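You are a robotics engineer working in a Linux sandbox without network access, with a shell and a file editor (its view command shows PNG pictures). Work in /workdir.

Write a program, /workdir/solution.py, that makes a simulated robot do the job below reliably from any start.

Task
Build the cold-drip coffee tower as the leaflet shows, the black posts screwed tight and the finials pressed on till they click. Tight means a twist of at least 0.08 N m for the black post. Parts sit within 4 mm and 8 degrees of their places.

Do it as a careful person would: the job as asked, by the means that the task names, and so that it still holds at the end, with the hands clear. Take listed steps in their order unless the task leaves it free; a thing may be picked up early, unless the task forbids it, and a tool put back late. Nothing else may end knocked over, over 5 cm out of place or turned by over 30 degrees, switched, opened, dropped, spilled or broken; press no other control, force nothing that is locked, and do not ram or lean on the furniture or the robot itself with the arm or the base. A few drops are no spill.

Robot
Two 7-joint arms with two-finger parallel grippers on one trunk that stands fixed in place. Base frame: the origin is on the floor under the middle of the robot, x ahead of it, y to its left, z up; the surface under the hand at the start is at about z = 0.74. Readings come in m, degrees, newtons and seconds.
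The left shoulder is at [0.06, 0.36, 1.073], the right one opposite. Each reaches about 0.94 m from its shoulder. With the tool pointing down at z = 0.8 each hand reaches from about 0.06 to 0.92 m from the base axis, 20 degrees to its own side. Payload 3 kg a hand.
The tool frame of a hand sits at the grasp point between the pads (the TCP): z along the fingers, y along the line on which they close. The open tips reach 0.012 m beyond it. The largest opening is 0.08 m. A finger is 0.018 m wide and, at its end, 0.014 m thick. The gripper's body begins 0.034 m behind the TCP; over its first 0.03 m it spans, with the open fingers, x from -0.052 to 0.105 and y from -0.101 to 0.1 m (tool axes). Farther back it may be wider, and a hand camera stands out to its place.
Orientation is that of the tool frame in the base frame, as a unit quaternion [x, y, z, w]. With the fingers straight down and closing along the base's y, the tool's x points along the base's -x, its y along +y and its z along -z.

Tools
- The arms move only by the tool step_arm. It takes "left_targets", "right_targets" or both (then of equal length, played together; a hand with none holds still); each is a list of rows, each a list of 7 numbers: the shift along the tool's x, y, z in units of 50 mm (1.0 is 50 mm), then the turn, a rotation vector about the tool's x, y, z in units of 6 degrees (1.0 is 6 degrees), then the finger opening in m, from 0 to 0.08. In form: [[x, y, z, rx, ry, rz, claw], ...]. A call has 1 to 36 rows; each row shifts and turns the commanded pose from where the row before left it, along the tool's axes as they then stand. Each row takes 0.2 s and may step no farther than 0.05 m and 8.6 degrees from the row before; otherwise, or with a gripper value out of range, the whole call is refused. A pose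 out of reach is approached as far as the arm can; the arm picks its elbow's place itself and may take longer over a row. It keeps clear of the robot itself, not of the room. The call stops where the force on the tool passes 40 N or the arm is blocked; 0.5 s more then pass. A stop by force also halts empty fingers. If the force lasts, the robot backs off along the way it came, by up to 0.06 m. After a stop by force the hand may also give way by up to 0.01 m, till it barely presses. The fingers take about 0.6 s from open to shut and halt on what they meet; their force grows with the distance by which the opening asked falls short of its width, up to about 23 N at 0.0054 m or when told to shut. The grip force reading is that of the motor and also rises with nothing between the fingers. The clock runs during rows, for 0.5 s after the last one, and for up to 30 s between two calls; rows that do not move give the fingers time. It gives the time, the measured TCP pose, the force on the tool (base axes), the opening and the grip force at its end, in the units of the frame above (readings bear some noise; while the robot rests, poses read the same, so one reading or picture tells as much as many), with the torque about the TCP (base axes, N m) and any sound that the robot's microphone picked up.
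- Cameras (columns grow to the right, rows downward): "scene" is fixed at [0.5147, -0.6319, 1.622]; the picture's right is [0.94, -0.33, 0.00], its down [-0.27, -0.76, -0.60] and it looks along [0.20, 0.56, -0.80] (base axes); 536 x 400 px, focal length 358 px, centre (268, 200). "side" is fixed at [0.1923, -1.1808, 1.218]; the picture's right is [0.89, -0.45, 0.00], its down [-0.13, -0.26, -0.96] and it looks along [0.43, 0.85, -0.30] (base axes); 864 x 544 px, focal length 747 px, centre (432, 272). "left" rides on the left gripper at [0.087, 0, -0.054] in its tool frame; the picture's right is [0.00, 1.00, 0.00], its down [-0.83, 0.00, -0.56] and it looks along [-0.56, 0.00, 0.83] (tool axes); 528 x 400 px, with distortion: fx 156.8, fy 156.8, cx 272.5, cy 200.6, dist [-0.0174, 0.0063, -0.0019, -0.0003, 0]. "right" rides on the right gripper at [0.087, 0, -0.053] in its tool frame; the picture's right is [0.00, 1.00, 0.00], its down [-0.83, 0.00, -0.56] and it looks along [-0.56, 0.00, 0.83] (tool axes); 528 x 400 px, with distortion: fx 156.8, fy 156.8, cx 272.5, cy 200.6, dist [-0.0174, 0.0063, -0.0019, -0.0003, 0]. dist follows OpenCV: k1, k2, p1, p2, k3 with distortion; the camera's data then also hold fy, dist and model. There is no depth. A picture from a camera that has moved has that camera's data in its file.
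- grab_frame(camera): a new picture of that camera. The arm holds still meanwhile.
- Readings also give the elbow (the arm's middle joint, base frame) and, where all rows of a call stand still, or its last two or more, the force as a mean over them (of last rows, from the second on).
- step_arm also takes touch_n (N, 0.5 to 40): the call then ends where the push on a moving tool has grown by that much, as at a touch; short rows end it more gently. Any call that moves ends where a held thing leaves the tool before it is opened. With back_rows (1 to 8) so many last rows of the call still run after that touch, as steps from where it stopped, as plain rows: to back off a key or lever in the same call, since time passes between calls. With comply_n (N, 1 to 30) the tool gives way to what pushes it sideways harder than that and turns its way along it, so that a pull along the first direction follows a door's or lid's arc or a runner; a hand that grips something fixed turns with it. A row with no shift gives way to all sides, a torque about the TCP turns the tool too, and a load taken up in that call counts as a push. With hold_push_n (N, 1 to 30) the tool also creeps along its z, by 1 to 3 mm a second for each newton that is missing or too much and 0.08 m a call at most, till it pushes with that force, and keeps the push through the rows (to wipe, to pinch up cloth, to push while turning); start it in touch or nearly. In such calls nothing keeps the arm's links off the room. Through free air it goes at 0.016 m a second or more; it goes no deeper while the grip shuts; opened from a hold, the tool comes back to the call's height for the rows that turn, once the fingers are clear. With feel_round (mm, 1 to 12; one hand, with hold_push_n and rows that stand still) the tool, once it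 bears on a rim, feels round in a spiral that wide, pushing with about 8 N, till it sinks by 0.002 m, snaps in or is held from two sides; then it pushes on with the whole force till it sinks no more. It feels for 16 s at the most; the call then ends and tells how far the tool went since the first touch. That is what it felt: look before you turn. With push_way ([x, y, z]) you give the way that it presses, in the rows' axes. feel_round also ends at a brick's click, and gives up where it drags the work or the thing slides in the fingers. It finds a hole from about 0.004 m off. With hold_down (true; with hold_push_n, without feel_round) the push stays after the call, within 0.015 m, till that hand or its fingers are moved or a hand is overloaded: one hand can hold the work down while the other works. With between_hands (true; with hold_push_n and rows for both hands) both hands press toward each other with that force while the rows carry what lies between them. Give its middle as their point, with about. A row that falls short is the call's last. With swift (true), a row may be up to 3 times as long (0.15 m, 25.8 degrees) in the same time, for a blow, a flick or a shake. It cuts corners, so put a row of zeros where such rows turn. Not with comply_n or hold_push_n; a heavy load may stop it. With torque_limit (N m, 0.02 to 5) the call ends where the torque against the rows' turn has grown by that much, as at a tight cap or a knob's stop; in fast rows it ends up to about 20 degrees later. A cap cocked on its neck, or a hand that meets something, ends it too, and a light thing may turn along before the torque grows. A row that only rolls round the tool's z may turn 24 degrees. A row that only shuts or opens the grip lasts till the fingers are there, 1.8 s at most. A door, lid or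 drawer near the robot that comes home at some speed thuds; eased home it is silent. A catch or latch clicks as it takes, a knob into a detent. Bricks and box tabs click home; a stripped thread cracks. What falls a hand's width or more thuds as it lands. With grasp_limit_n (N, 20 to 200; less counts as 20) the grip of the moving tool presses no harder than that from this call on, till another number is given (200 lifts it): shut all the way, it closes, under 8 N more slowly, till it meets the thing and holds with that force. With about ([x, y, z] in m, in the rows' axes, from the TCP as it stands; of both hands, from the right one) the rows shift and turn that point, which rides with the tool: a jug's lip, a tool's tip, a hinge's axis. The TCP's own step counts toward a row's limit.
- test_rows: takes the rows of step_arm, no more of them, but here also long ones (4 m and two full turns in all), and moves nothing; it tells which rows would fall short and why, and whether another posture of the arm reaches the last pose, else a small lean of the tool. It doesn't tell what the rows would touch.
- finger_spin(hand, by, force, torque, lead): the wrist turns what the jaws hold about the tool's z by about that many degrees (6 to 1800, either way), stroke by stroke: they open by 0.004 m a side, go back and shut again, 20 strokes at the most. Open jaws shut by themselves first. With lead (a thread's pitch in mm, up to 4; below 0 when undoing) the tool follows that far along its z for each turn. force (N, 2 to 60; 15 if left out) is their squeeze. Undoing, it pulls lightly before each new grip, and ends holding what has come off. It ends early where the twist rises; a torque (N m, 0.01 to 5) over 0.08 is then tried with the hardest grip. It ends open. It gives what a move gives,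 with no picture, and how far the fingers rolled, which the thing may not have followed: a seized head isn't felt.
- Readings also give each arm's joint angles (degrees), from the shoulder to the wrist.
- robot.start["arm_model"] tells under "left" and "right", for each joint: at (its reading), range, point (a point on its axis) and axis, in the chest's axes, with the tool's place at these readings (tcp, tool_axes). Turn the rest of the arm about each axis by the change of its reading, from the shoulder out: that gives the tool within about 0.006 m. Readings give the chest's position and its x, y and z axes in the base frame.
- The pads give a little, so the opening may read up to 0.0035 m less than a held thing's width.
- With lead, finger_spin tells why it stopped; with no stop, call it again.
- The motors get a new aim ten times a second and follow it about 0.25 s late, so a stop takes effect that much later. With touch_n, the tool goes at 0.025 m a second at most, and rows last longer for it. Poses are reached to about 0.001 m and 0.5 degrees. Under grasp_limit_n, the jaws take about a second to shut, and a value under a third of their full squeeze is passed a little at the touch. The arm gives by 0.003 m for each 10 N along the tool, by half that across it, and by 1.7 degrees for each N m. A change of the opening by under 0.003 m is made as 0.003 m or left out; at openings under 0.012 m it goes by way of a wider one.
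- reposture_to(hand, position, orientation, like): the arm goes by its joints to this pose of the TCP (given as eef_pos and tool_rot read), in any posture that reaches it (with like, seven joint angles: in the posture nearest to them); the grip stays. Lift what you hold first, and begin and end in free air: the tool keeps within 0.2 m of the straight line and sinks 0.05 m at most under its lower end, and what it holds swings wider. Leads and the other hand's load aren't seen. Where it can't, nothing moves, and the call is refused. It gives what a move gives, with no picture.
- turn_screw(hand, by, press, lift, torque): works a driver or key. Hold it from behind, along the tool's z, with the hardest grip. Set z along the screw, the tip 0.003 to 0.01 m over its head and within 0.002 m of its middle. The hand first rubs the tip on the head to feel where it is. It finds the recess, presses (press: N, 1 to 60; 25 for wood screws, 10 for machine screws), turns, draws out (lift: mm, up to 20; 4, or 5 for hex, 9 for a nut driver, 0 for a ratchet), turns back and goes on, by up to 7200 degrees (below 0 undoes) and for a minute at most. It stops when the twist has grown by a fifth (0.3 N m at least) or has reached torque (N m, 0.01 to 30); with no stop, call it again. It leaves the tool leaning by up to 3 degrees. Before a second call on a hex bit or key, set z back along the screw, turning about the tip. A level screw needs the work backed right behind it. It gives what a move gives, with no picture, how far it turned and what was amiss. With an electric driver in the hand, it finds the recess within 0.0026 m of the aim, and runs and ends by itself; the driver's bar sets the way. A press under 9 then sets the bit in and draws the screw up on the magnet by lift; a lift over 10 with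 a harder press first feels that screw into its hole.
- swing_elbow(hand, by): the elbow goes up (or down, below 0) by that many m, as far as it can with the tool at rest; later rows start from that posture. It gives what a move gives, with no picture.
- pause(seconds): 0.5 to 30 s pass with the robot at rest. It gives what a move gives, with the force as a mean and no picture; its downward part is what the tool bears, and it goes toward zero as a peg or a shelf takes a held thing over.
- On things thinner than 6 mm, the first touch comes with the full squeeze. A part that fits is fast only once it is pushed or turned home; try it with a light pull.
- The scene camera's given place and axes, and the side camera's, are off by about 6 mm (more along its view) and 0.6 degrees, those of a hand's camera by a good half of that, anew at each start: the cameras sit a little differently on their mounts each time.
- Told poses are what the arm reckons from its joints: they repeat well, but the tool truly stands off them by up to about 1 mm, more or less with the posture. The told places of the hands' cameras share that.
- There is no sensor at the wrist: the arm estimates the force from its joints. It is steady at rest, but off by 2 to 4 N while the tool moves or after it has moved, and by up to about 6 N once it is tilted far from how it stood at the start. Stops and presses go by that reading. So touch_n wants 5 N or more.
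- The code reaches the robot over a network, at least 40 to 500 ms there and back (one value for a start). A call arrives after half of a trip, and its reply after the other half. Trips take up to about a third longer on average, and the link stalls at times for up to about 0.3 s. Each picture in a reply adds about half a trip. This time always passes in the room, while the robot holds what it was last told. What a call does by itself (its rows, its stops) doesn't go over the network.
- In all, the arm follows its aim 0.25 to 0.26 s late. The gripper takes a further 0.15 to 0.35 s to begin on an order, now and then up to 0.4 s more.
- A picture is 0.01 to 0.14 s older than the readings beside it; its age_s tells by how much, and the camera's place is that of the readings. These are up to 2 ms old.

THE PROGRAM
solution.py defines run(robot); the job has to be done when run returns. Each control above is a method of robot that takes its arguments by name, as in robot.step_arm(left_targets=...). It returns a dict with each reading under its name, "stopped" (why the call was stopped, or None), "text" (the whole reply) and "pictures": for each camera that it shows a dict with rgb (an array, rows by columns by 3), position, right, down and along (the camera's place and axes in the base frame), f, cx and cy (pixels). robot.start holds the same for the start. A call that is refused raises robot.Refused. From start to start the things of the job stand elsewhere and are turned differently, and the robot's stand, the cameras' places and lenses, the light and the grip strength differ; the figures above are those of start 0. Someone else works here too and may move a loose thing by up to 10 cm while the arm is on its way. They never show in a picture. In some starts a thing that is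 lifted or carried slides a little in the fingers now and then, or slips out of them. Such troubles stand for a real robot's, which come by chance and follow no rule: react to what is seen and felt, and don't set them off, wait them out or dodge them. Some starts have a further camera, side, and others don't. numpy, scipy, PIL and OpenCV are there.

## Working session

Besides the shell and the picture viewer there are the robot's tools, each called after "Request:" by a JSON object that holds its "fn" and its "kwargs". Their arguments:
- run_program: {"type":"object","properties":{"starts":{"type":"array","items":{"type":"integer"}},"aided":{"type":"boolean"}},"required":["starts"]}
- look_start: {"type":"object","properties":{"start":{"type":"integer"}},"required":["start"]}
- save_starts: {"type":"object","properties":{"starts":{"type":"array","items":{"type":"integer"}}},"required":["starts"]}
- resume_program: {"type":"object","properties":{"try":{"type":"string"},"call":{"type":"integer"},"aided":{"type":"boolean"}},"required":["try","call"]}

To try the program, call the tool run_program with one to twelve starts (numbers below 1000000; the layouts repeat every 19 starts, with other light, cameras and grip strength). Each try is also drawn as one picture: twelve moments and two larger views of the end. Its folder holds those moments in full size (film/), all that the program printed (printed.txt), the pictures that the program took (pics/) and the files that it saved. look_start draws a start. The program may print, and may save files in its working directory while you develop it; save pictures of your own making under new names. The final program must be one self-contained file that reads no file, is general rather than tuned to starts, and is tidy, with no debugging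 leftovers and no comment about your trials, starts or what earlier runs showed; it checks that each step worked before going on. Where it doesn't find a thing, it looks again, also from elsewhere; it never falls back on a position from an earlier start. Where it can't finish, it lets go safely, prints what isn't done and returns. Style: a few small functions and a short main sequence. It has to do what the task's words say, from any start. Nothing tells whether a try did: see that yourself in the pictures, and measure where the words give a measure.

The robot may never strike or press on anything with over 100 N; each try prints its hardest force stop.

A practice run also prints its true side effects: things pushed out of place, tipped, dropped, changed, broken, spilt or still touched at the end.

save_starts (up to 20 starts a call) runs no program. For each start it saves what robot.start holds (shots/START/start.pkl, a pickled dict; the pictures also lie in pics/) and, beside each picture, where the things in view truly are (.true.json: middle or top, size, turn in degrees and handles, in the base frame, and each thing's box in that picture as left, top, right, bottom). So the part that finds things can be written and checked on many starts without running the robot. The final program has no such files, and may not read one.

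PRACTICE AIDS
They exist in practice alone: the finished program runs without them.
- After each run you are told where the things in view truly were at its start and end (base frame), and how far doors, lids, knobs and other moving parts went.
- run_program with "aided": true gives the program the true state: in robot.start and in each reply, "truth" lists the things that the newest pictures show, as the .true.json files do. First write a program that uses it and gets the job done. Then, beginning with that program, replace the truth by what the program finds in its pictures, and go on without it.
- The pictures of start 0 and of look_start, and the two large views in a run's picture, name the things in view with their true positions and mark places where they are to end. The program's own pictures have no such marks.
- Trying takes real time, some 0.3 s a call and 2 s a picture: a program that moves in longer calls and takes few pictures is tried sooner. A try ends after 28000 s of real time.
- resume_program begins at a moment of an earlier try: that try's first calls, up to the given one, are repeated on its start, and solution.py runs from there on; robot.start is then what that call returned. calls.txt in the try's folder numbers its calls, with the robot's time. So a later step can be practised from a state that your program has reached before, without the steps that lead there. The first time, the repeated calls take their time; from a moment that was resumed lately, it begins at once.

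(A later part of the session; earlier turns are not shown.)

View /workdir/pics/a.png

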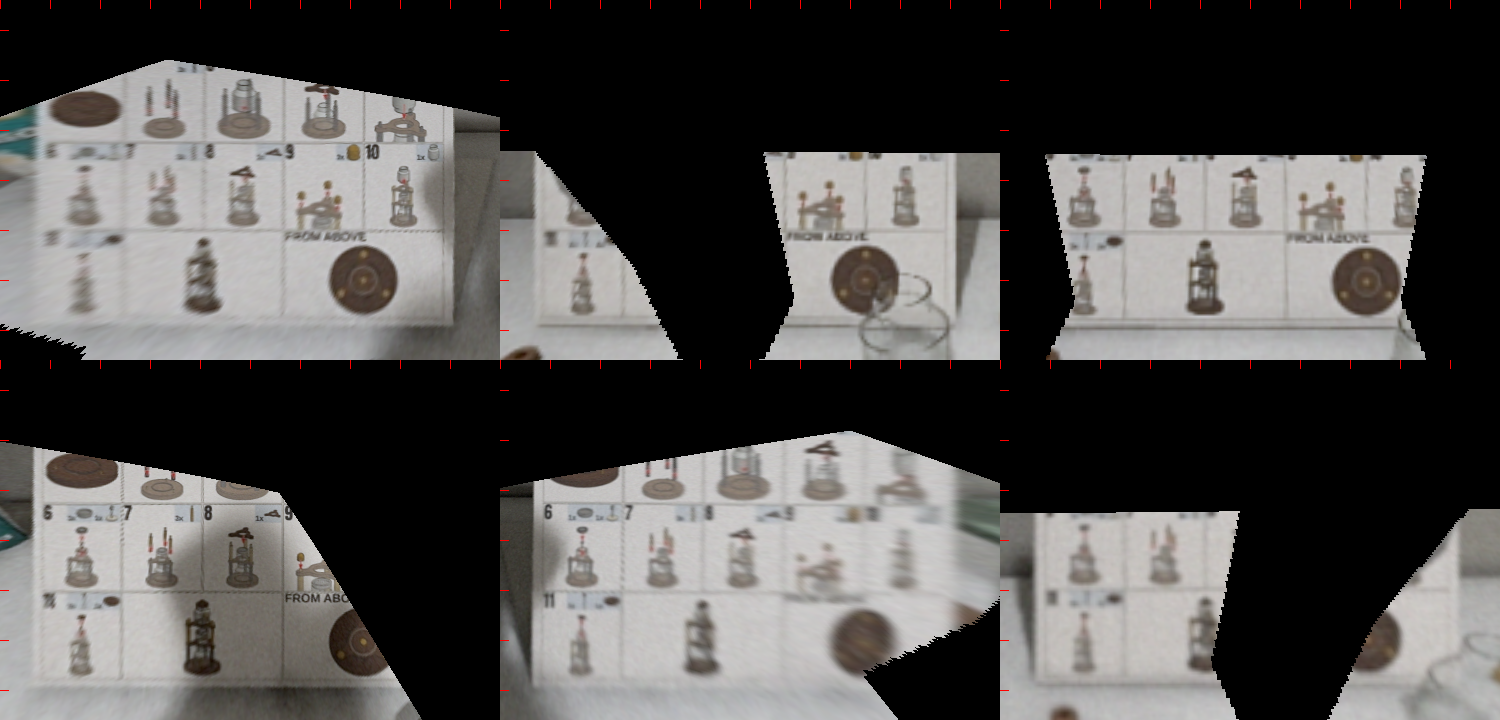

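```bash
cd /workdir && ls && wc -l src/*.py && cat build.sh && cat src/a_head.py src/b_shapes.py
```

```text
build.sh
dv.py
e1.py
e2.py
e3.py
ed.py
f1.txt
f2.txt
fake.py
fx.pkl
lib0.py
mon.sh
mon.txt
mont.py
mos.py
o0.txt
o1.txt
pics
plot.py
rect.py
runs
shots
sm.py
sol.py
solution.py
src
src_v1
src_v2
src_v3
start0
states
states.py
t1.py
t10.py
t11.py
t12.py
t13.py
t14.py
t15.py
t16.py
t17.py
t18.py
t19.py
t2.py
t20.py
t21.py
t22.py
t23.py
t24.py
t25.py
t26.py
t27.py
t28.py
t29.pkl
t29.py
t3.py
t30.py
t31.py
t32.py
t33.py
t4.py
t40.py
t41.py
t42.py
t43.py
t44.py
t45.py
t5.py
t6.py
t7.py
t8.py
t9.py
truth.py
  106 src/a_head.py
  210 src/b_shapes.py
  189 src/c_vision.py
  191 src/d_search.py
  160 src/e_hand.py
  213 src/f_plan.py
  740 src/g_job.py
   37 src/xexp1.py
   45 src/xexp2.py
   18 src/xexp3.py
   70 src/zdev.py
 1979 total
cd /workdir; cat src/[a-z]_*.py > sol.py; cat sol.py src/zdev.py > solution.py; python -m pyflakes sol.py 2>/dev/null | grep -v "'note'"; python -c "import solution"
"""Builds the cold-drip coffee tower with two arms and their hand cameras.

Parts are found by their outlines and colours, and measured by fitting their known shapes to the
edges in close pictures. Each part is looked at before it is gripped, in the hand, and in its place.
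Lengths are in metres and angles in degrees, except for the shapes, which are drawn in millimetres.
"""
import contextlib
import copy
import itertools
import math
from collections import namedtuple
from dataclasses import dataclass
from functools import cached_property, reduce

import cv2
import numpy as np
from scipy import ndimage, signal
from scipy.spatial.transform import Rotation

MM = 0.001
UP = np.array([0.0, 0.0, 1.0])
TABLE = 0.74


# ---------------------------------------------------------------- geometry

def turn(vector):
    """The rotation matrix of a rotation vector given in degrees."""
    return Rotation.from_rotvec(np.radians(vector)).as_matrix()


def turn_of(matrix):
    return np.degrees(Rotation.from_matrix(matrix).as_rotvec())


def unit(vector):
    return vector / np.linalg.norm(vector)


def heading(angle):
    return np.array([math.cos(math.radians(angle)), math.sin(math.radians(angle)), 0.0])


def bearing(vector):
    return math.degrees(math.atan2(vector[1], vector[0]))


def wrap(angle, period=360.0):
    return (angle + period / 2) % period - period / 2


def gap(a, b):
    """The horizontal distance of two points."""
    return math.hypot(a[0] - b[0], a[1] - b[1])


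def at_height(point, z):
    return np.array([point[0], point[1], z])


class Pose:
    """A place p and a rotation R; a @ b is b, given in a's axes, as seen from outside."""

    def __init__(self, p, R=None):
        self.p = np.array(p, float)
        self.R = np.eye(3) if R is None else np.array(R, float)

    def __matmul__(self, other):
        return Pose(self.p + self.R @ other.p, self.R @ other.R)

    def inverse(self):
        return Pose(-self.R.T @ self.p, self.R.T)

    def apply(self, points):
        return np.asarray(points) @ self.R.T + self.p

    def shifted(self, by):
        return Pose(self.p + by, self.R)

    def nudged(self, change):
        """Shifted by change[:3] and turned by change[3:], both in its own axes."""
        return self @ Pose(change[:3], turn(change[3:]))

    @property
    def yaw(self):
        return wrap(bearing(self.R[:, 1]) - 90)

    @property
    def lean(self):
        return math.degrees(math.acos(np.clip(self.R[2, 2], -1, 1)))


def upright(p, yaw=0.0):
    return Pose(p, turn(UP * yaw))


def leaning(p, yaw, lean):
    """A pose whose z axis leans along yaw."""
    return Pose(p, turn(UP * yaw) @ turn([0, lean, 0]))


def grid(reach, step):
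    """Level shifts within a square, the shortest first."""
    span = np.arange(-round(reach / step), round(reach / step) + 1) * step
    shifts = np.array([(x, y, 0.0) for x in span for y in span])
    return shifts[np.argsort(np.linalg.norm(shifts, axis=1), kind='stable')]


# ---------------------------------------------------------------- shapes
# A shape yields the points of its outline and their tangents as seen from an eye, in its own axes:
# the origin is in the middle of its underside, and z points up.

POST_CIRCLE = 0.064
CORNERS = (0, 120, 240)
Outline = namedtuple('Outline', 'points tangents dark_line')


def joined(outlines):
    return Outline(*(np.concatenate(column) for column in zip(*outlines)))


def circle(radius, z, dark_line=False):
    angle = np.linspace(0, 2 * np.pi, int(np.clip(radius * 2600, 20, 120)), endpoint=False)
    c, s = np.cos(angle), np.sin(angle)
    return Outline(np.c_[radius * c, radius * s, 0 * c + z], np.c_[-s, c, 0 * c],
                   np.full(len(c), dark_line))


def chosen(outline, keep):
    return Outline(*(column[keep] for column in outline))


class Turned:
    """A solid of revolution: its profile (radius, height) from the bottom up, and its visible rings."""

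    def __init__(self, profile, rings=(), glass=False):
        self.profile = np.array(profile, float) * MM
        self.rings = np.array(rings, float).reshape(-1, 2) * MM
        self.glass = glass
        self.radius, self.height = self.profile.max(0)

    def outline(self, eye):
        rings = [circle(r, z, self.glass) for r, z in self.rings]
        if self.glass:
            return joined(rings)
        whole = joined(rings + self.silhouette(eye))
        return chosen(whole, ~self.hides(whole.points, eye))

    def silhouette(self, eye):
        corners = np.vstack([[0, self.profile[0, 1]], self.profile, [0, self.height]])
        sides = np.diff(corners, axis=0)
        normals = sides[:, ::-1] * [1, -1] / np.linalg.norm(sides, axis=1, keepdims=True)
        pieces = []
        for (r, z), below, above in zip(self.profile, normals, normals[1:]):
            if below[0] * above[1] > below[1] * above[0]:
                rim = circle(r, z)
                sight = np.c_[rim.points[:, :2] @ eye[:2] / r - r, eye[2] - rim.points[:, 2]]
                pieces.append(chosen(rim, (sight @ below) * (sight @ above) < 0))
        for start, side, (out, up) in zip(corners, sides, normals):
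            count = int(np.linalg.norm(side) / 0.002)
            cosine = (start[0] - up * (eye[2] - start[1]) / out) / math.hypot(*eye[:2]) if out > 0.1 else 9
            if count and abs(cosine) < 1:
                run = start + np.outer((np.arange(count) + 0.5) / count, side)
                for sign in (-1, 1):
                    way = heading(bearing(eye) + sign * math.degrees(math.acos(cosine)))
                    pieces.append(Outline(np.outer(run[:, 0], way) + np.outer(run[:, 1], UP),
                                          np.tile(side[0] * way + side[1] * UP, (count, 1)),
                                          np.zeros(count, bool)))
        return pieces

    def hides(self, points, eye):
        """Which of the points the solid covers."""
        hidden = np.zeros(len(points), bool)
        ray = eye - points
        nearest = -np.sum(points[:, :2] * ray[:, :2], 1) / (np.sum(ray[:, :2] ** 2, 1) + 1e-12)
        rise = np.where(np.abs(ray[:, 2]) < 1e-9, 1e-9, ray[:, 2])
        for (r0, z0), (r1, z1) in zip(self.profile, self.profile[1:]):
            if z1 - z0 > MM:
                ends = (np.array([[z0 + 0.0003], [z1 - 0.0003]]) - points[:, 2]) / rise
                first, last = np.maximum(ends.min(0), 0), np.minimum(ends.max(0), 1)
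                spot = points + np.clip(nearest, first, last)[:, None] * ray
                hidden |= (first < last) & (np.hypot(spot[:, 0], spot[:, 1]) < min(r0, r1) - 0.0003)
        return hidden

    def hulls(self):
        """Point sets whose convex hulls cover the solid."""
        rims = [circle(r, z).points for r, z in self.profile]
        return [np.vstack(pair) for pair in zip(rims, rims[1:])]


class Shelf:
    """A ring with three arms, each with a hole at its end."""
    glass = False
    radius, height, hub, bore, arm, eyelet = 0.0768, 0.010, 0.040, 0.0248, 0.0126, 0.005

    def __init__(self):
        ring = circle(self.hub, 0)
        angles = np.degrees(np.arctan2(ring.points[:, 1], ring.points[:, 0]))
        edges = [chosen(ring, np.abs(wrap(angles, 120)) > 33)]
        end = circle(self.arm, 0)
        arm = [chosen(end, end.points[:, 0] > 0)]
        for sign in (-1, 1):
            run = np.arange(-0.016, 0, 0.002)
            arm.append(Outline(np.c_[run, 0 * run + sign * self.arm, 0 * run],
                               np.tile([-sign, 0.0, 0.0], (len(run), 1)), np.zeros(len(run), bool)))
        holes = [circle(self.bore, self.height)]
        for corner in CORNERS:
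            place = upright(POST_CIRCLE * heading(corner), corner)
            edges.append(moved(joined(arm), place))
            holes.append(moved(circle(self.eyelet, self.height), place))
        self.edge, self.holes = joined(edges), joined(holes)

    def outline(self, eye):
        outward = np.cross(self.edge.tangents, UP)
        far = np.sum(outward * (eye - self.edge.points), 1) < 0
        points = self.edge.points + np.outer(far, UP) * self.height
        return joined([self.edge._replace(points=points), self.holes])

    def hides(self, points, eye):
        share = (self.height / 2 - points[:, 2]) / (eye[2] - points[:, 2])
        spot = points + share[:, None] * (eye - points)
        radius = np.hypot(spot[:, 0], spot[:, 1])
        aside = radius * np.abs(np.sin(np.radians(wrap(np.degrees(np.arctan2(spot[:, 1], spot[:, 0])), 120))))
        solid = (radius < self.hub + 0.004) | (aside < self.arm + 0.003) & (radius < self.radius + 0.003)
        return (share > 0) & solid

    def hulls(self):
        feet = [circle(self.hub, 0).points]
        for corner in CORNERS:
            end = circle(self.arm, 0).points
            feet.append(np.vstack([end, end + POST_CIRCLE * heading(corner)]))
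        return [np.vstack([foot, foot + UP * self.height]) for foot in feet]


class Group:
    """Shapes at fixed poses to each other, and others that only cover them."""
    glass = False

    def __init__(self, members, covers=()):
        self.members, self.covers = members, list(covers)
        self.height = max(pose.p[2] + shape.height for shape, pose in members)

    def outline(self, eye):
        outlines = [moved(shape.outline(pose.inverse().apply(eye)), pose) for shape, pose in self.members]
        whole = joined(outlines)
        owner = np.repeat(np.arange(len(outlines)), [len(outline.points) for outline in outlines])
        seen = np.ones(len(owner), bool)
        for number, (shape, pose) in enumerate(self.members + self.covers):
            if not shape.glass:
                back = pose.inverse()
                seen &= (owner == number) | ~shape.hides(back.apply(whole.points), back.apply(eye))
        return chosen(whole, seen)


def moved(outline, pose):
    return Outline(pose.apply(outline.points), outline.tangents @ pose.R.T, outline.dark_line)


def on_corners(shape, z):
    return [(shape, Pose(POST_CIRCLE * heading(corner) + UP * z)) for corner in CORNERS]


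DISC = Turned([(83.7, 0), (83.7, 17), (80.7, 20)])
STUD = Turned([(2.7, 0), (2.7, 11), (1.8, 12)])
STUDS = Group(on_corners(STUD, DISC.height))
SHAPES = {
    'base': Group([(DISC, Pose([0, 0, 0]))] + STUDS.members),
    'shelf': Shelf(),
    'black post': Turned([(7.9, 0), (7.9, 104), (4.1, 104), (4.1, 126.7), (2.8, 128)]),
    'brass post': Turned([(7.9, 0), (7.9, 86), (4, 86), (4, 104.8), (2.8, 106)]),
    'finial': Turned([(9.7, 0), (9.7, 15.5), (6.5, 20), (1, 21)]),
    'filter': Turned([(20, 0), (20, 6), (2.4, 6), (2.4, 37.5), (6, 37.5), (6, 47.5), (4.5, 49)]),
    'sprinkler': Turned([(24, 0), (24, 5), (28.6, 5), (28.6, 15)], rings=[(23.8, 15)]),
    'lid': Turned([(21, 0), (21, 5), (28, 5), (28, 15), (27, 16)], rings=[(4.5, 15)]),
    'needle': Turned([(1, 0), (3.8, 12), (3.8, 107), (9, 107), (9, 121), (7, 123)]),
    'carafe': Turned([(38, 0), (38, 54), (24, 70), (24, 88)], rings=[(22.8, 88.7), (37.2, 53.7)], glass=True),
    'cup': Turned([(24.2, 0), (24.2, 14), (29, 14), (29, 60)], rings=[(27.8, 60.6)], glass=True),
    'flask': Turned([(24.2, 0), (24.2, 14), (36, 14), (36, 71), (26, 80), (26, 96)],
                    rings=[(24.8, 96.7), (35, 71.2)], glass=True),
}
FALLEN = dict(SHAPES, **{kind: Turned(shape.profile / MM, shape.profile[[0, -1]] / MM)
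                         for kind, shape in SHAPES.items() if shape.glass})
LYING = {'black post': 90, 'brass post': 90, 'finial': 90, 'carafe': 90, 'cup': 90, 'flask': 90,
         'filter': 108, 'needle': 86}
THREEFOLD = ('base', 'shelf')


def standing(pose):
    return pose.lean < 35


def shape_of(kind, pose):
    """Standing glass shows by its rims, and fallen glass by its walls."""
    return (SHAPES if standing(pose) else FALLEN)[kind]


def middle(kind, pose):
    return pose.apply(UP * SHAPES[kind].height / 2)


def top_end(kind, pose):
    return pose.apply(UP * SHAPES[kind].height)


def hulls_of(kind, pose):
    return [pose.apply(hull) for hull in (DISC if kind == 'base' else SHAPES[kind]).hulls()]


def underside(kind, pose):
    return np.vstack(hulls_of(kind, pose))[:, 2].min()


def resting(kind, place, yaw, lean):
    """The pose in which a part touches the level of this place, with its middle over it."""
    pose = leaning([0, 0, 0], yaw, lean)
    return pose.shifted(place - at_height(middle(kind, pose), underside(kind, pose)))
```

```bash
cd /workdir && cat src/g_job.py
```

```text
# ---------------------------------------------------------------- the bench

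def seats(kind, z, corners=False):
    return [(kind, pose) for _, pose in on_corners(None, z * MM)] if corners else [(kind, Pose(UP * z * MM))]


STEPS = (seats('black post', 20, True) + seats('carafe', 20) + seats('shelf', 124) + seats('cup', 120)
         + seats('filter', 123) + seats('sprinkler', 174) + seats('brass post', 134, True) + seats('shelf', 220)
         + seats('finial', 231, True) + seats('flask', 216) + seats('lid', 306) + seats('needle', 215))
LEFT_HANDED = ('black post', 'brass post', 'shelf')
AREA = (0.3, -0.8), (1.04, 0.62)


def tower_of(steps):
    return Group(SHAPES['base'].members + [(SHAPES[kind], seat) for kind, seat in steps])


class Bench:
    """The two hands, the parts on the table and the tower."""

    def __init__(self, robot):
        self.robot = robot
        self.hands = self.left, self.right = Hand(robot, 'left'), Hand(robot, 'right')
        self.parts, self.built, self.holders, self.lost = [], [], [], []
        self.base = self.edges = self.walls = None

    def hand_for(self, kind):
        return self.left if kind in LEFT_HANDED else self.right

    def of_kind(self, kind):
        return [part for part in self.parts if part.kind == kind]

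    def things(self, without=(), built=None):
        """The kind and the pose of every part whose place is known."""
        return ([(part.kind, part.pose) for part in self.parts + [self.base] if part not in without]
                + [(kind, self.base.pose @ seat) for kind, seat in (self.built if built is None else built)])

    def room(self, without=(), built=None):
        columns = [column for thing in self.things(without, built) for column in columns_of(*thing)]
        return Room(np.array(columns + self.holders), *self.walls)

    def lose(self, part, why):
        """Notes that a part has to be looked for, and breaks the step off."""
        self.parts = [other for other in self.parts if other is not part]
        self.lost.append((part.kind, part.pose.p))
        raise Trouble(f'the {part.kind} {why}')


def park(bench, hand):
    if gap(hand.pose.p, hand.rest.p) > 0.01:
        travel(bench, hand, hand.rest)
        if abs(hand.joints[2]) > 12:
            hand.straighten()


def travel(bench, hand, goal):
    """Goes up, across and down to the goal, with the other hand out of the way."""
    if goal is not hand.rest:
        if abs(hand.joints[2]) > 35 and not hand.load:
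            park(bench, hand)
        park(bench, bench.left if hand is bench.right else bench.right)
    if hand.load:
        way = low_way(hand, hand.pose.shifted(UP * 0.03), goal, bench.room(), bench.edges[0])
        hand.move(hand.pose.shifted(UP * 0.03), step=0.015)
        hand.check_load()
        hand.go(*way, goal, step=0.03)
        hand.check_load()
    else:
        columns = bench.room().columns if bench.base else np.array([[0, 0, 9, TABLE + 0.22]])
        hand.go(*way_over(hand, hand.pose, (hand.pose.p + goal.p) / 2, goal, columns), goal)


# ---------------------------------------------------------------- finding the parts

def told_offset(views):
    """By how much the told places of a camera are shifted, level, against those of its tool."""
    axes = np.vstack([np.c_[view.tool.R, np.eye(3)[:, :2]] for view in views])
    apart = np.hstack([view.picture['position'] - view.tool.p for view in views])
    return np.r_[np.linalg.lstsq(axes, apart, rcond=None)[0][3:], 0]


def calibrate(bench, hand, kind, pose, earlier):
    """Finds how the hand's camera sits on its mount, from looks at one part from several sides.
    Gives the earlier views and the new ones, all set right."""
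    views = []
    for twist, z in ((75, 1.0), (75, 0.91), (-5, 0.91), (-85, 0.91), (-165, 0.91)):
        high = hand.drawn_in(hand.facing(at_height(pose.p, 1.0), twist))
        hand.go(Pose(at_height(high.p, z), high.R)) if views else travel(bench, hand, high)
        views.append(hand.look())
    hand.offset = told_offset(earlier + views)
    for view in views:
        view.camera = hand.camera(view.picture)
    result = fit(SHAPES[kind], measure(kind, pose.p, views, 0.012).pose, views, [0.005, 0.005, 0.0003, 0, 0, 3],
                 (8, 6, 4, 3, 2, 2, 2), camera_play=[0.003, 0.003, 0.004, 0.5, 0.5, 0.5])
    note('calib', kind, result, pose)
    if result.support < 0.45:
        raise Trouble(f'the {hand.side} camera does not show the {kind} clearly')
    hand.mount = hand.mount @ result.camera
    for view in earlier + views:
        view.camera = hand.camera(view.picture)
    return earlier + views


def sweep(bench, hand, kind, stations):
    """Views from the stations (x, y, yaw), and from beside them till a part of this kind is found, on which the
    hand's camera is then calibrated."""
    views = []
    for inward, z in ((0, 1.0), (0.08, 1.04), (0.16, 0.98)):
        for x, y, yaw in stations:
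            travel(bench, hand, hand.drawn_in(tool_pose([x, y - hand.sign * inward, z], yaw)))
            views.append(hand.look())
        chart = Map(views, *AREA)
        bench.edges = bench.edges or chart.table_edges()
        for pose in search(chart, kind, 1, [], bench.edges):
            return calibrate(bench, hand, kind, pose, views)
    raise Stuck(f'no {kind} is to be seen')


def survey(bench):
    """Looks the table over and finds the parts."""
    views = sweep(bench, bench.right, 'base', ((0.53, -0.52, 0), (0.76, -0.52, 60), (0.76, -0.3, 120),
                                               (0.53, -0.3, 0), (0.53, -0.08, 0), (0.74, -0.08, 120)))
    views += sweep(bench, bench.left, 'shelf', ((0.53, 0.36, 0), (0.76, 0.38, -90), (0.76, 0.14, -120), (0.53, 0.12, 0)))
    chart, things, missing = Map(views, *AREA), [], []
    for kind, count in COUNTS.items():
        found = search(chart, kind, count, things, bench.edges)
        things += [(kind, pose) for pose in found]
        missing += [kind] * (count - len(found))
    if 'base' in missing:
        raise Trouble('the base is not to be seen')
    bench.base, *bench.parts = [Part(*thing) for thing in things]
    bench.holders = holder_columns(things)
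    bench.walls = bench.edges[0] + 0.45, max(pose.p[1] for _, pose in things) + 0.11
    bench.lost = [(kind, bench.base.pose.p) for kind in missing]


def look_round(bench, point, height, count):
    """Views of a point from several sides, from this height or as near to it as there is room."""
    hand = min(bench.hands, key=lambda hand: gap(hand.shoulder, point))
    hand.claw, room, views = OPEN, bench.room(), []
    for sector in sorted(np.array_split(np.arange(-170, 91, 20), count),
                         key=lambda sector: sector[0] * (-1 if hand.twist(hand.pose) > -40 else 1)):
        options = []
        for twist, back in itertools.product(sector, (0, 0.04, 0.08, 0.12)):
            pose = hand.drawn_in(hand.facing(at_height(point, height), twist) @ Pose([back, 0, 0]))
            pose = Pose(at_height(pose.p, max(height, passing_height(hand, pose, room.columns, 0.022))), pose.R)
            pose = hand.drawn_in(pose)
            eye = pose.apply([0.087, 0, -0.054])
            options.append((awkwardness(hand, pose, room) / 30 + np.linalg.norm(eye - point)
                            + abs(twist - sector.mean()) / 2000, pose))
        travel(bench, hand, min(options, key=lambda option: option[0])[1])
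        views.append(hand.look())
    return views


def find_tower(bench, near):
    """Finds the base, with what stands on it, after it has been moved."""
    views = look_round(bench, near, max(0.92, bench.room().columns[:, 3].max() + 0.03), 2)
    if bench.built:
        poses = [upright(near, bench.base.pose.yaw + yaw) for yaw in range(-60, 60, 6)]
    else:
        poses = search(Map(views, near - 0.25, near + 0.25), 'base', 1, [], bench.edges) or [bench.base.pose]
    result = locate(tower_of(bench.built), poses, grid(0.12 * bool(bench.built), 0.003), views, [0.003, 0.003, 0, 0, 0, 3])
    note('found', 'base', result, bench.base.pose)
    if result.support < CLEARLY:
        raise Trouble('the base is not to be seen')
    bench.base.pose = result.pose
    for part in bench.parts:
        part.move_before = None


def on_tower(bench, number, views, reach):
    """The best fit for a step's part on or about its seat."""
    kind, seat = STEPS[number]
    shape = Group([(SHAPES[kind], seat)], tower_of(STEPS[:number]).members)
    shifts = np.vstack([grid(reach, 0.002) + UP * z for z in np.arange(0, min(GRIPS[kind].entry, 0.024) + MM, 0.003)])
    play = [0.002, 0.002, 0.001, 0, 0, 0]
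    result = likelier(fit(shape, bench.base.pose, views, play), locate(shape, [bench.base.pose], shifts, views, play))
    return result._replace(pose=result.pose @ seat)


def find_part(bench, kind, near):
    """Looks for a part round a place, and then all over the table."""
    due = STEPS[len(bench.built)]
    if kind == due[0] == 'filter' and gap(near, bench.base.pose.p) < 0.06 and felt_in_place(bench, *due):
        return bench.built.append(due)
    stations = [np.array([bench.edges[0] + x, y, TABLE]) for x in (0.1, 0.32) for y in np.arange(-0.55, 0.4, 0.23)]
    for centre in [at_height(near, TABLE)] + sorted(stations, key=lambda station: gap(station, near)):
        views = look_round(bench, centre, 0.96, 3)
        if kind == due[0] != 'filter' and gap(centre, bench.base.pose.p) < 0.1:
            result = on_tower(bench, len(bench.built), views, 0.025)
            if result.support > 0.5:
                return bench.parts.append(Part(kind, result.pose))
        masked = [copy.deepcopy(view) for view in views]
        for view, (other, pose) in itertools.product(masked, bench.things()):
            if other not in THREEFOLD or kind in ('lid', 'shelf') or pose.p[2] > TABLE + 0.05:
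                view.cover(hulls_of(other, pose))
        chart = Map(masked, centre - 0.22, centre + 0.22)
        for guess in itertools.islice(search_fallen(chart, kind, bench.things(), bench.edges, views), 2):
            note('guess', kind, guess, guess.pose)
            place = middle(kind, guess.pose)
            close = look_round(bench, place, top_of(kind, guess.pose) + 0.07, 2)
            result = any_pose(kind, place, close, 0.024 if kind in RACKED else 0.012, guess.pose)
            note('found', kind, result, guess.pose)
            if result.support > CLEARLY:
                return bench.parts.append(Part(kind, settled(kind, result.pose)))
    raise Stuck(f'the {kind} is not to be found')


# ---------------------------------------------------------------- taking and setting down

def look_at(hand, kind, pose, reach):
    """Fits a part that rests near this pose."""
    spins = (0,) if standing(pose) else (-8, -4, 0, 4, 8)
    pivot = Pose(middle(kind, pose))
    poses = [upright(pivot.p, spin) @ pivot.inverse() @ pose for spin in spins]
    play = [0.003, 0.003, 0, 0, 0, 3 * (kind in THREEFOLD or not standing(pose))]
    return locate(shape_of(kind, pose), poses, grid(reach, reach / 10), [hand.look()], play)


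def take(bench, part, plan):
    """Looks at a part from close by and grips it."""
    hand, width = plan.hand, GRIPS[part.kind].width
    over = UP * (top_of(part.kind, part.pose) - plan.take.p[2])
    hand.claw = OPEN
    travel(bench, hand, hand.drawn_in(plan.take.shifted(over + UP * 0.035)))
    result = look_at(hand, part.kind, part.pose, 0.015)
    note('take', part.kind, result, part.pose)
    if result.support < FAINTLY:
        bench.lose(part, 'is not where it was')
    tool, part.pose = result.pose @ part.pose.inverse() @ plan.take, result.pose
    hand.claw = min(OPEN, width + (0.012 if part.kind == 'base' else 0.018))
    hand.go(tool.shifted(over + UP * 0.019))
    if not hand.move(tool, step=0.005, touch_n=10) or hand.pose.p[2] < tool.p[2] + 0.002:
        hand.grip(0)
    if abs(hand.opening - width) > 0.003:
        hand.failed.append(tool)
        hand.grip(width + 0.018)
        hand.move(tool.shifted(over + UP * 0.025), step=0.02)
        bench.lose(part, 'has not come between the fingers')


def carry(bench, part, plan, lift):
    """Takes a part to a little over where the plan puts it."""
    hand, centred = plan.hand, plan.take.inverse() @ part.pose
    take(bench, part, plan)
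    held = hand.pose.inverse() @ part.pose
    held.p[1] = centred.p[1]
    hand.load = Load(part.kind, held, held, hand.pose, standing(part.pose), GRIPS[part.kind].width)
    bench.parts.remove(part)
    travel(bench, hand, hand.drawn_in(plan.put.shifted(UP * lift + 0.012 * heading(plan.put.yaw))))


def look_at_load(hand):
    """Measures how far the held part has slid or swung, and gives the view with it masked out."""
    load, view = hand.load, hand.look()
    shape, pivot = (SHAPES if load.stood else FALLEN)[load.kind], upright(hand.pose.p, hand.pose.yaw)
    play = [0.0005 if load.stood else 0.002, 0.0007, 0.002, 0.3, 0.7 if load.stood else 2, load.kind == 'shelf']
    poses = [pivot @ leaning([0, 0, 0], 0, swing) @ pivot.inverse() @ hand.pose @ load.gripped @ upright([0, 0, 0], spin)
             for swing in ((0, -4, 4, -8, 8) if load.stood else range(-45, 46, 3))
             for spin in (range(-12, 13, 2) if load.kind == 'shelf' else [0])]
    shifts = np.array([aside * heading(hand.pose.yaw) + down * UP
                       for aside in np.arange(-0.004, 0.005, 0.002) for down in np.arange(-0.014, 0.0045, MM)])
    result = likelier(fit(shape, hand.pose @ load.pose, [view], play, pivot=pivot),
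                      locate(shape, poses, shifts, [view], play, pivot))
    note('held', load.kind, result, hand.pose @ load.pose)
    if result.support > FAINTLY:
        load.pose = hand.pose.inverse() @ result.pose
    view.cover(hulls_of(load.kind, hand.pose @ load.pose))
    return view


def tool_for(hand, target):
    """The tool pose nearest to the present one that sets the held part down at the target."""
    held = hand.pose @ hand.load.pose
    if hand.load.kind == 'shelf':
        return upright(target.p, held.yaw - wrap(held.yaw - target.yaw, 120)) @ hand.load.pose.inverse()
    righting = Rotation.align_vectors([target.R[:, 2]], [held.R[:, 2]])[0].as_matrix()
    return Pose(target.p, righting @ held.R) @ hand.load.pose.inverse()


def lower(hand, tool, entry):
    """Feels its way down from entry over the tool pose, and tells how far over it the hand stopped."""
    hand.go(tool.shifted(UP * (entry + 0.005)), step=0.02)
    hand.move(tool.shifted(-UP * 0.005), step=0.0025, touch_n=8)
    hand.check_load()
    return hand.pose.p[2] - tool.p[2]


def let_go(hand):
    load, hand.load = hand.load, None
    hand.grip(GRIPS[load.kind].width + (0.005 if load.kind == 'filter' else 0.012))
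    hand.rise(max(0, top_of(load.kind, hand.pose @ load.pose) - hand.pose.p[2]) + 0.035)


def spare_place(bench, hand):
    """A tool pose that sets the held part down where it was taken or, as a post's peg is easily missed, on the table."""
    load, tools = hand.load, []
< truncated lines 301-402 >
... hand.load.pose
    part.pose = upright(at_height(part.pose.p, TABLE), part.pose.yaw) if standing(target) else part.pose
    bench.parts.append(part)
    let_go(hand)
    if abs(height) > 0.005 or target.lean > LYING.get(kind, 0) + 5:
        bench.lose(part, 'has to be looked at anew')


def within_reach(bench):
    """Whether the left hand can screw on all posts, and the right hand fill the tower."""
    studs = [bench.base.pose.apply(POST_CIRCLE * heading(corner)) for corner in CORNERS]
    return (max(gap(stud, bench.left.shoulder) for stud in studs) < 0.795
            and gap(bench.base.pose.p, bench.right.shoulder) < 0.78)


def in_the_way(bench, site):
    """The parts that the base would meet on its way to the site."""
    def meets(part):
        columns = np.array(columns_of(part.kind, part.pose) + [(*part.pose.p[:2], 0.03, 0)] * (part.kind in RACKED))
        return np.min(distances(columns, bench.base.pose.p, site) - columns[:, 2]) < DISC.radius + 0.015
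    return list(filter(meets, bench.parts))


def choose_site(bench):
    """The nearest place for the base within both hands' reach, with few and movable things in the way."""
    here = bench.base.pose.p

    def cost(site):
        return (gap(site, here) + 0.01 * sum(gap(part.pose.p, site) < 0.15 for part in bench.parts)
                + sum(9 if part.kind in RACKED else 0.04 for part in in_the_way(bench, site)))
    sites = [site for site in here + grid(0.24, 0.01) if 0.66 < gap(site, bench.left.shoulder) < 0.725
             and gap(site, bench.right.shoulder) < 0.76 and site[0] > bench.edges[0] + 0.11]
    for site in sorted(sites, key=cost):
        if all(part.kind not in RACKED and standing_places(bench, part, (here, site))
               for part in in_the_way(bench, site)):
            return site
    raise Stuck('there is no room to bring the base within reach')


def slide_base(bench, site):
    """Draws the base to the site by a stud, if possible by one that leads the way."""
    base = bench.base
    shift, room, plans = site - base.pose.p, bench.room([base]), []
    for hand, corner, yaw in itertools.product(bench.hands, CORNERS, range(0, 360, 15)):
        arm = base.pose.R @ heading(corner)
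        ends = [tool_pose(base.pose.p + POST_CIRCLE * arm + UP * GRIPS['base'].height + way, yaw) for way in (0, shift)]
        if all(hand.reaches(end) for end in ends):
            cost = max(awkwardness(hand, ends[0].shifted(share * shift), room) for share in (0, 0.33, 0.67, 1))
            plans.append(Plan(cost + 20 * (np.linalg.norm(shift) - arm @ shift), hand, *ends))
    if not plans:
        raise Stuck('the base is out of reach')
    plan = min(plans, key=lambda plan: plan.cost)
    note('slide', 'base', plan)
    take(bench, base, plan)
    start = plan.hand.pose
    plan.hand.move(start.shifted(shift), step=0.005, touch_n=20)
    note('slid', 'base', plan.hand, 0)
    base.pose = base.pose.shifted(at_height(plan.hand.pose.p - start.p, 0))
    plan.hand.grip(0.018)
    plan.hand.rise(0.04)
    find_tower(bench, base.pose.p)


def bring_base_near(bench):
    for _ in range(8):
        if within_reach(bench):
            return
        site = choose_site(bench)
        blocking = in_the_way(bench, site)
        if blocking:
            tallest = max(blocking, key=lambda part: SHAPES[part.kind].height)
            if not uncover(bench, tallest):
                move_aside(bench, tallest, (bench.base.pose.p, site))
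        else:
            slide_base(bench, site)
    raise Stuck('the base does not get within reach')


def room_at(bench, number, part):
    """What will stand round the part at a later step."""
    done = {kind for kind, _ in STEPS[:number]} - {kind for kind, _ in STEPS[number:]}
    return bench.room([part] + [other for other in bench.parts if other.kind in done], STEPS[:number])


def plan_step(bench, part, number):
    kind, seat = STEPS[number]
    if standing(part.pose):
        pitches = PITCHES[:1 if kind in UPRIGHT_ONLY else 4]
    else:
        pitches = PITCHES if kind == 'needle' else ()
    return plan_carry(bench.hand_for(kind), part, bench.base.pose @ seat, room_at(bench, number, part),
                      GRIPS[kind].entry, pitches)


def assign(bench, kind, now):
    """Which of the like parts serves best for which of the steps to come: (step, part, plan) for each."""
    numbers = [number for number in range(now, len(STEPS)) if STEPS[number][0] == kind]
    plans = {(number, part): plan_step(bench, part, number) for number in numbers for part in bench.of_kind(kind)}
    pairs = min((list(zip(numbers, order)) for order in itertools.permutations(bench.of_kind(kind))),
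                key=lambda pairs: sum(min(plans[pair].cost, 99) * 0.9 ** rank for rank, pair in enumerate(pairs)))
    return [(*pair, plans[pair]) for pair in pairs]


def taking_cost(bench, part, number=None):
    room = bench.room([part]) if number is None else room_at(bench, number, part)
    return min(plan_carry(hand, part, None, room).cost for hand in bench.hands)


def schedule_moves(bench, now):
    """Marks the parts that had better be moved before the growing tower gets in their way."""
    for kind in {part.kind for part in bench.parts if part.move_before is None} - set(RACKED):
        for turn_comes, part, plan in assign(bench, kind, now):
            part.move_before = -1
            if plan.cost > FAIR and standing(part.pose):
                costs = {number: taking_cost(bench, part, number) for number in range(now, turn_comes + 1)}
                least = min(costs.values())
                if least < costs[turn_comes] - 0.5:
                    part.move_before = max(number for number, cost in costs.items() if cost < least + 0.2)


def neighbours_in_the_way(bench, part):
    """The fewest standing parts that have to go before a hand can get at this one."""
    movable = [other for other in bench.parts if other is not part and other.kind != 'needle' and standing(other.pose)]
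    fixed, opening, options = above_floor(bench.room([part] + movable), part), GRIPS[part.kind].width + 0.018, []
    alone = {other: fixed._replace(columns=np.array(columns_of(other.kind, other.pose))) for other in movable}
    for hand, pitch in itertools.product(bench.hands, PITCHES[::2]):
        for tool in (tool for _, takes in holds(part, pitch) for tool in takes[::2]):
            if hand.reaches(tool) and awkwardness(hand, tool, fixed, opening) < FAIR:
                options.append([other for other in movable if clearance(hand, tool, alone[other], opening) < 0.004])
    return min(options, key=len, default=[])


def uncover(bench, part):
    """Moves the neighbours that keep the hands from a part, and tells whether there were any."""
    for count in range(4):
        blocking = neighbours_in_the_way(bench, part) if taking_cost(bench, part) > 9 else []
        if not blocking:
            break
        move_aside(bench, min(blocking, key=lambda other: taking_cost(bench, other)),
                   (part.pose.p, top_end(part.kind, part.pose)))
    return count > 0


def make_ready(bench, number):
    """Moves and rights parts till this step's part can be fetched, and gives the part and the plan for it."""
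    kind = STEPS[number][0]
    if number == 0:
        bring_base_near(bench)
    schedule_moves(bench, number)
    for part in [part for part in bench.parts if part.move_before == number]:
        with contextlib.suppress(Stuck):
            uncover(bench, part)
            move_aside(bench, part)
        part.move_before = -1
    if not bench.of_kind(kind):
        find_part(bench, kind, bench.base.pose.p)
    for _ in range(8):
        _, part, plan = assign(bench, kind, number)[0]
        note('plan', kind, plan)
        if plan.cost < FAIR + 2 * (not standing(part.pose)):
            return part, plan
        if uncover(bench, part):
            continue
        if not standing(part.pose) or not part.moved and kind not in RACKED and taking_cost(bench, part) < plan.cost - 2:
            part.moved = standing(part.pose)
            move_aside(bench, part)
        elif plan.cost < BLOCKED:
            return part, plan
        else:
            break
    raise Stuck(f'there is no safe way to fetch the {kind}')


# ---------------------------------------------------------------- building

SEARCH = np.array([(0, 0), (0, 0), (-1.8, 0), (1.8, 0), (0, 1.8), (0, -1.8), (-3.5, 0), (3.5, 0)]) * MM


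def follow_tower(bench, view):
    """Measures where the tower stands, as this view's hand sees it."""
    result = locate(tower_of(bench.built), [bench.base.pose], grid(0.009, 0.0015), [view], [0.003, 0.003, 0, 0, 0, 3])
    note('tower', 'base', result, bench.base.pose)
    if result.support < 0.3:
        bench.lose(bench.base, 'is not where it was')
    bench.base.pose = result.pose


def seat_part(bench, hand, seat):
    """Lowers the held part onto its seat. Where it catches, looks again and tries a little to each side."""
    grip = GRIPS[hand.load.kind]
    for x, y in SEARCH:
        follow_tower(bench, look_at_load(hand))
        tool = tool_for(hand, bench.base.pose @ seat)
        height = lower(hand, tool.shifted(turn(UP * tool.yaw) @ [x, y, 0]), grip.entry)
        note('down', hand.load.kind, hand, height)
        if height < grip.slack:
            return
        over = tool.shifted(UP * (grip.entry + 0.012))
        hand.go(Pose(at_height(hand.pose.p, over.p[2]), tool.R), over.shifted(0.012 * heading(tool.yaw)), step=0.006)
    raise Trouble(f'the {hand.load.kind} does not go into its place')


def screw_tight(bench, hand, seat):
    """Turns a post that rests on its stud till the twist rises, with the fingers along it."""
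    if hand.pose.lean < 178:
        post = hand.load
        let_go(hand)
        hand.go(tool_pose(seat.apply(UP * 0.15), hand.pose.yaw))
        hand.move(tool_pose(seat.apply(UP * 0.104), hand.pose.yaw), step=0.005, touch_n=10)
        hand.grip(0)
        hand.load = post
    for _ in range(4):
        if 'torque' in str(hand.read(bench.robot.finger_spin(hand=hand.side, by=1800, force=20, torque=0.12, lead=1))):
            return
    let_go(hand)
    raise Stuck('the black post does not get tight')


def shows_in_place(bench, number, views):
    follow_tower(bench, views[-1])
    result, seat = on_tower(bench, number, views, 0.006), bench.base.pose @ STEPS[number][1]
    note('check', STEPS[number][0], result, seat)
    return result.support > CLEARLY and np.linalg.norm(result.pose.p - seat.p) < 0.004


def seen_in_place(bench, hand, number):
    """Whether a step's part sits on its seat, as seen from where the hand let go of it or from other sides."""
    kind, seat = STEPS[number]
    target = bench.base.pose @ seat
    if gap(hand.pose.p, target.p) < 0.06:
        hand.grip(OPEN)
        if shows_in_place(bench, number, [hand.look()]):
            return True
    return shows_in_place(bench, number, look_round(bench, target.p, top_of(kind, target) + 0.05, 2))


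def point_at(bench, kind, seat):
    """Brings shut fingertips over a part on the tower, and gives the hand and the pose in which they touch it."""
    top, options = top_end(kind, bench.base.pose @ seat), []
    for hand, pitch in itertools.product(bench.hands, PITCHES[:3]):
        tools = [tool_pose(top, yaw, pitch) @ Pose([0, 0, -0.012]) for yaw in range(0, 360, 15)]
        cost, tool = best_tool(hand, tools, 0.02, bench.room())
        options.append((cost + 3 * gap(hand.pose.p, top) + (pitch / 6) ** 2, hand, tool))
    _, hand, tool = min(options, key=lambda option: option[0])
    hand.grip(0)
    travel(bench, hand, tool.shifted(UP * 0.022))
    return hand, tool


def felt_in_place(bench, kind, seat):
    """Whether the fingertips meet a part's top where it should be. The filter hardly shows in the cup."""
    hand, tool = point_at(bench, kind, seat)
    height = lower(hand, tool.shifted(-UP * 0.003), 0.018) - 0.003
    note('felt', kind, hand, height)
    hand.rise(0.04)
    return abs(height) < 0.004


def press_finial(bench, seat):
    """Presses the finial straight down till it clicks."""
    hand, tool = point_at(bench, 'finial', seat)
    for force in (24, 29, 34):
        hand.go(tool.shifted(UP * 0.006))
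        stopped = hand.move(tool.shifted(-UP * 0.027), step=0.0012, touch_n=force)
        note('pressed', hand.heard, hand, hand.pose.p[2] - tool.p[2])
        hand.rise(0.02 if stopped else 0.045)
        if 'snap' in bench.left.heard + bench.right.heard:
            return
    raise Stuck('the finial does not click')


def install(bench, number):
    """One step of the leaflet. After trouble, a part that is on its seat already stays there."""
    kind, seat = STEPS[number]
    hand = bench.hand_for(kind)
    if len(bench.built) == number:
        carry(bench, *make_ready(bench, number), GRIPS[kind].entry + 0.012)
        bench.left.heard = bench.right.heard = ''
        seat_part(bench, hand, seat)
        if kind == 'black post':
            screw_tight(bench, hand, bench.base.pose @ seat)
        bench.built.append((kind, seat))
        let_go(hand)
    if not (felt_in_place(bench, kind, seat) if kind == 'filter' else seen_in_place(bench, hand, number)):
        bench.built.pop()
        bench.lose(Part(kind, bench.base.pose @ seat), 'is not in its place')
    if kind == 'finial':
        press_finial(bench, seat)


def free_hands(bench):
    """Returns what the hands hold, and draws empty fingers up and open."""
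    for hand in bench.hands:
        if hand.load:
            put_down(bench, hand)
        elif hand.claw < OPEN:
            hand.grip(hand.opening + 0.012)
            hand.rise(0.035)
        hand.claw = OPEN


def persist(bench, action, *arguments):
    """Finds again what has been lost and carries an action out, anew after any trouble."""
    for attempt in range(8):
        try:
            if attempt:
                free_hands(bench)
            while bench.lost:
                kind, near = bench.lost[0]
                find_tower(bench, near) if kind == 'base' else find_part(bench, kind, near)
                bench.lost.pop(0)
            return action(bench, *arguments)
        except Trouble as trouble:
            print(f'Trying again: {trouble}.')
    raise Stuck('the same step keeps going wrong')


def withdraw(bench):
    """Frees the hands and parks them."""
    for _ in range(3):
        try:
            free_hands(bench)
            for hand in bench.hands:
                park(bench, hand)
            return
        except (Trouble, bench.robot.Refused) as trouble:
            print(f'The hands are not clear yet: {trouble}.')


def run(robot):
    bench = Bench(robot)
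    try:
        persist(bench, survey)
        note('survey', '', bench)
        for number in range(len(STEPS)):
            persist(bench, install, number)
    except (Stuck, Trouble, robot.Refused) as reason:
        print(f'Stopped: {reason}. Not done:', ', '.join(kind for kind, _ in STEPS[len(bench.built):]))
    withdraw(bench)
```

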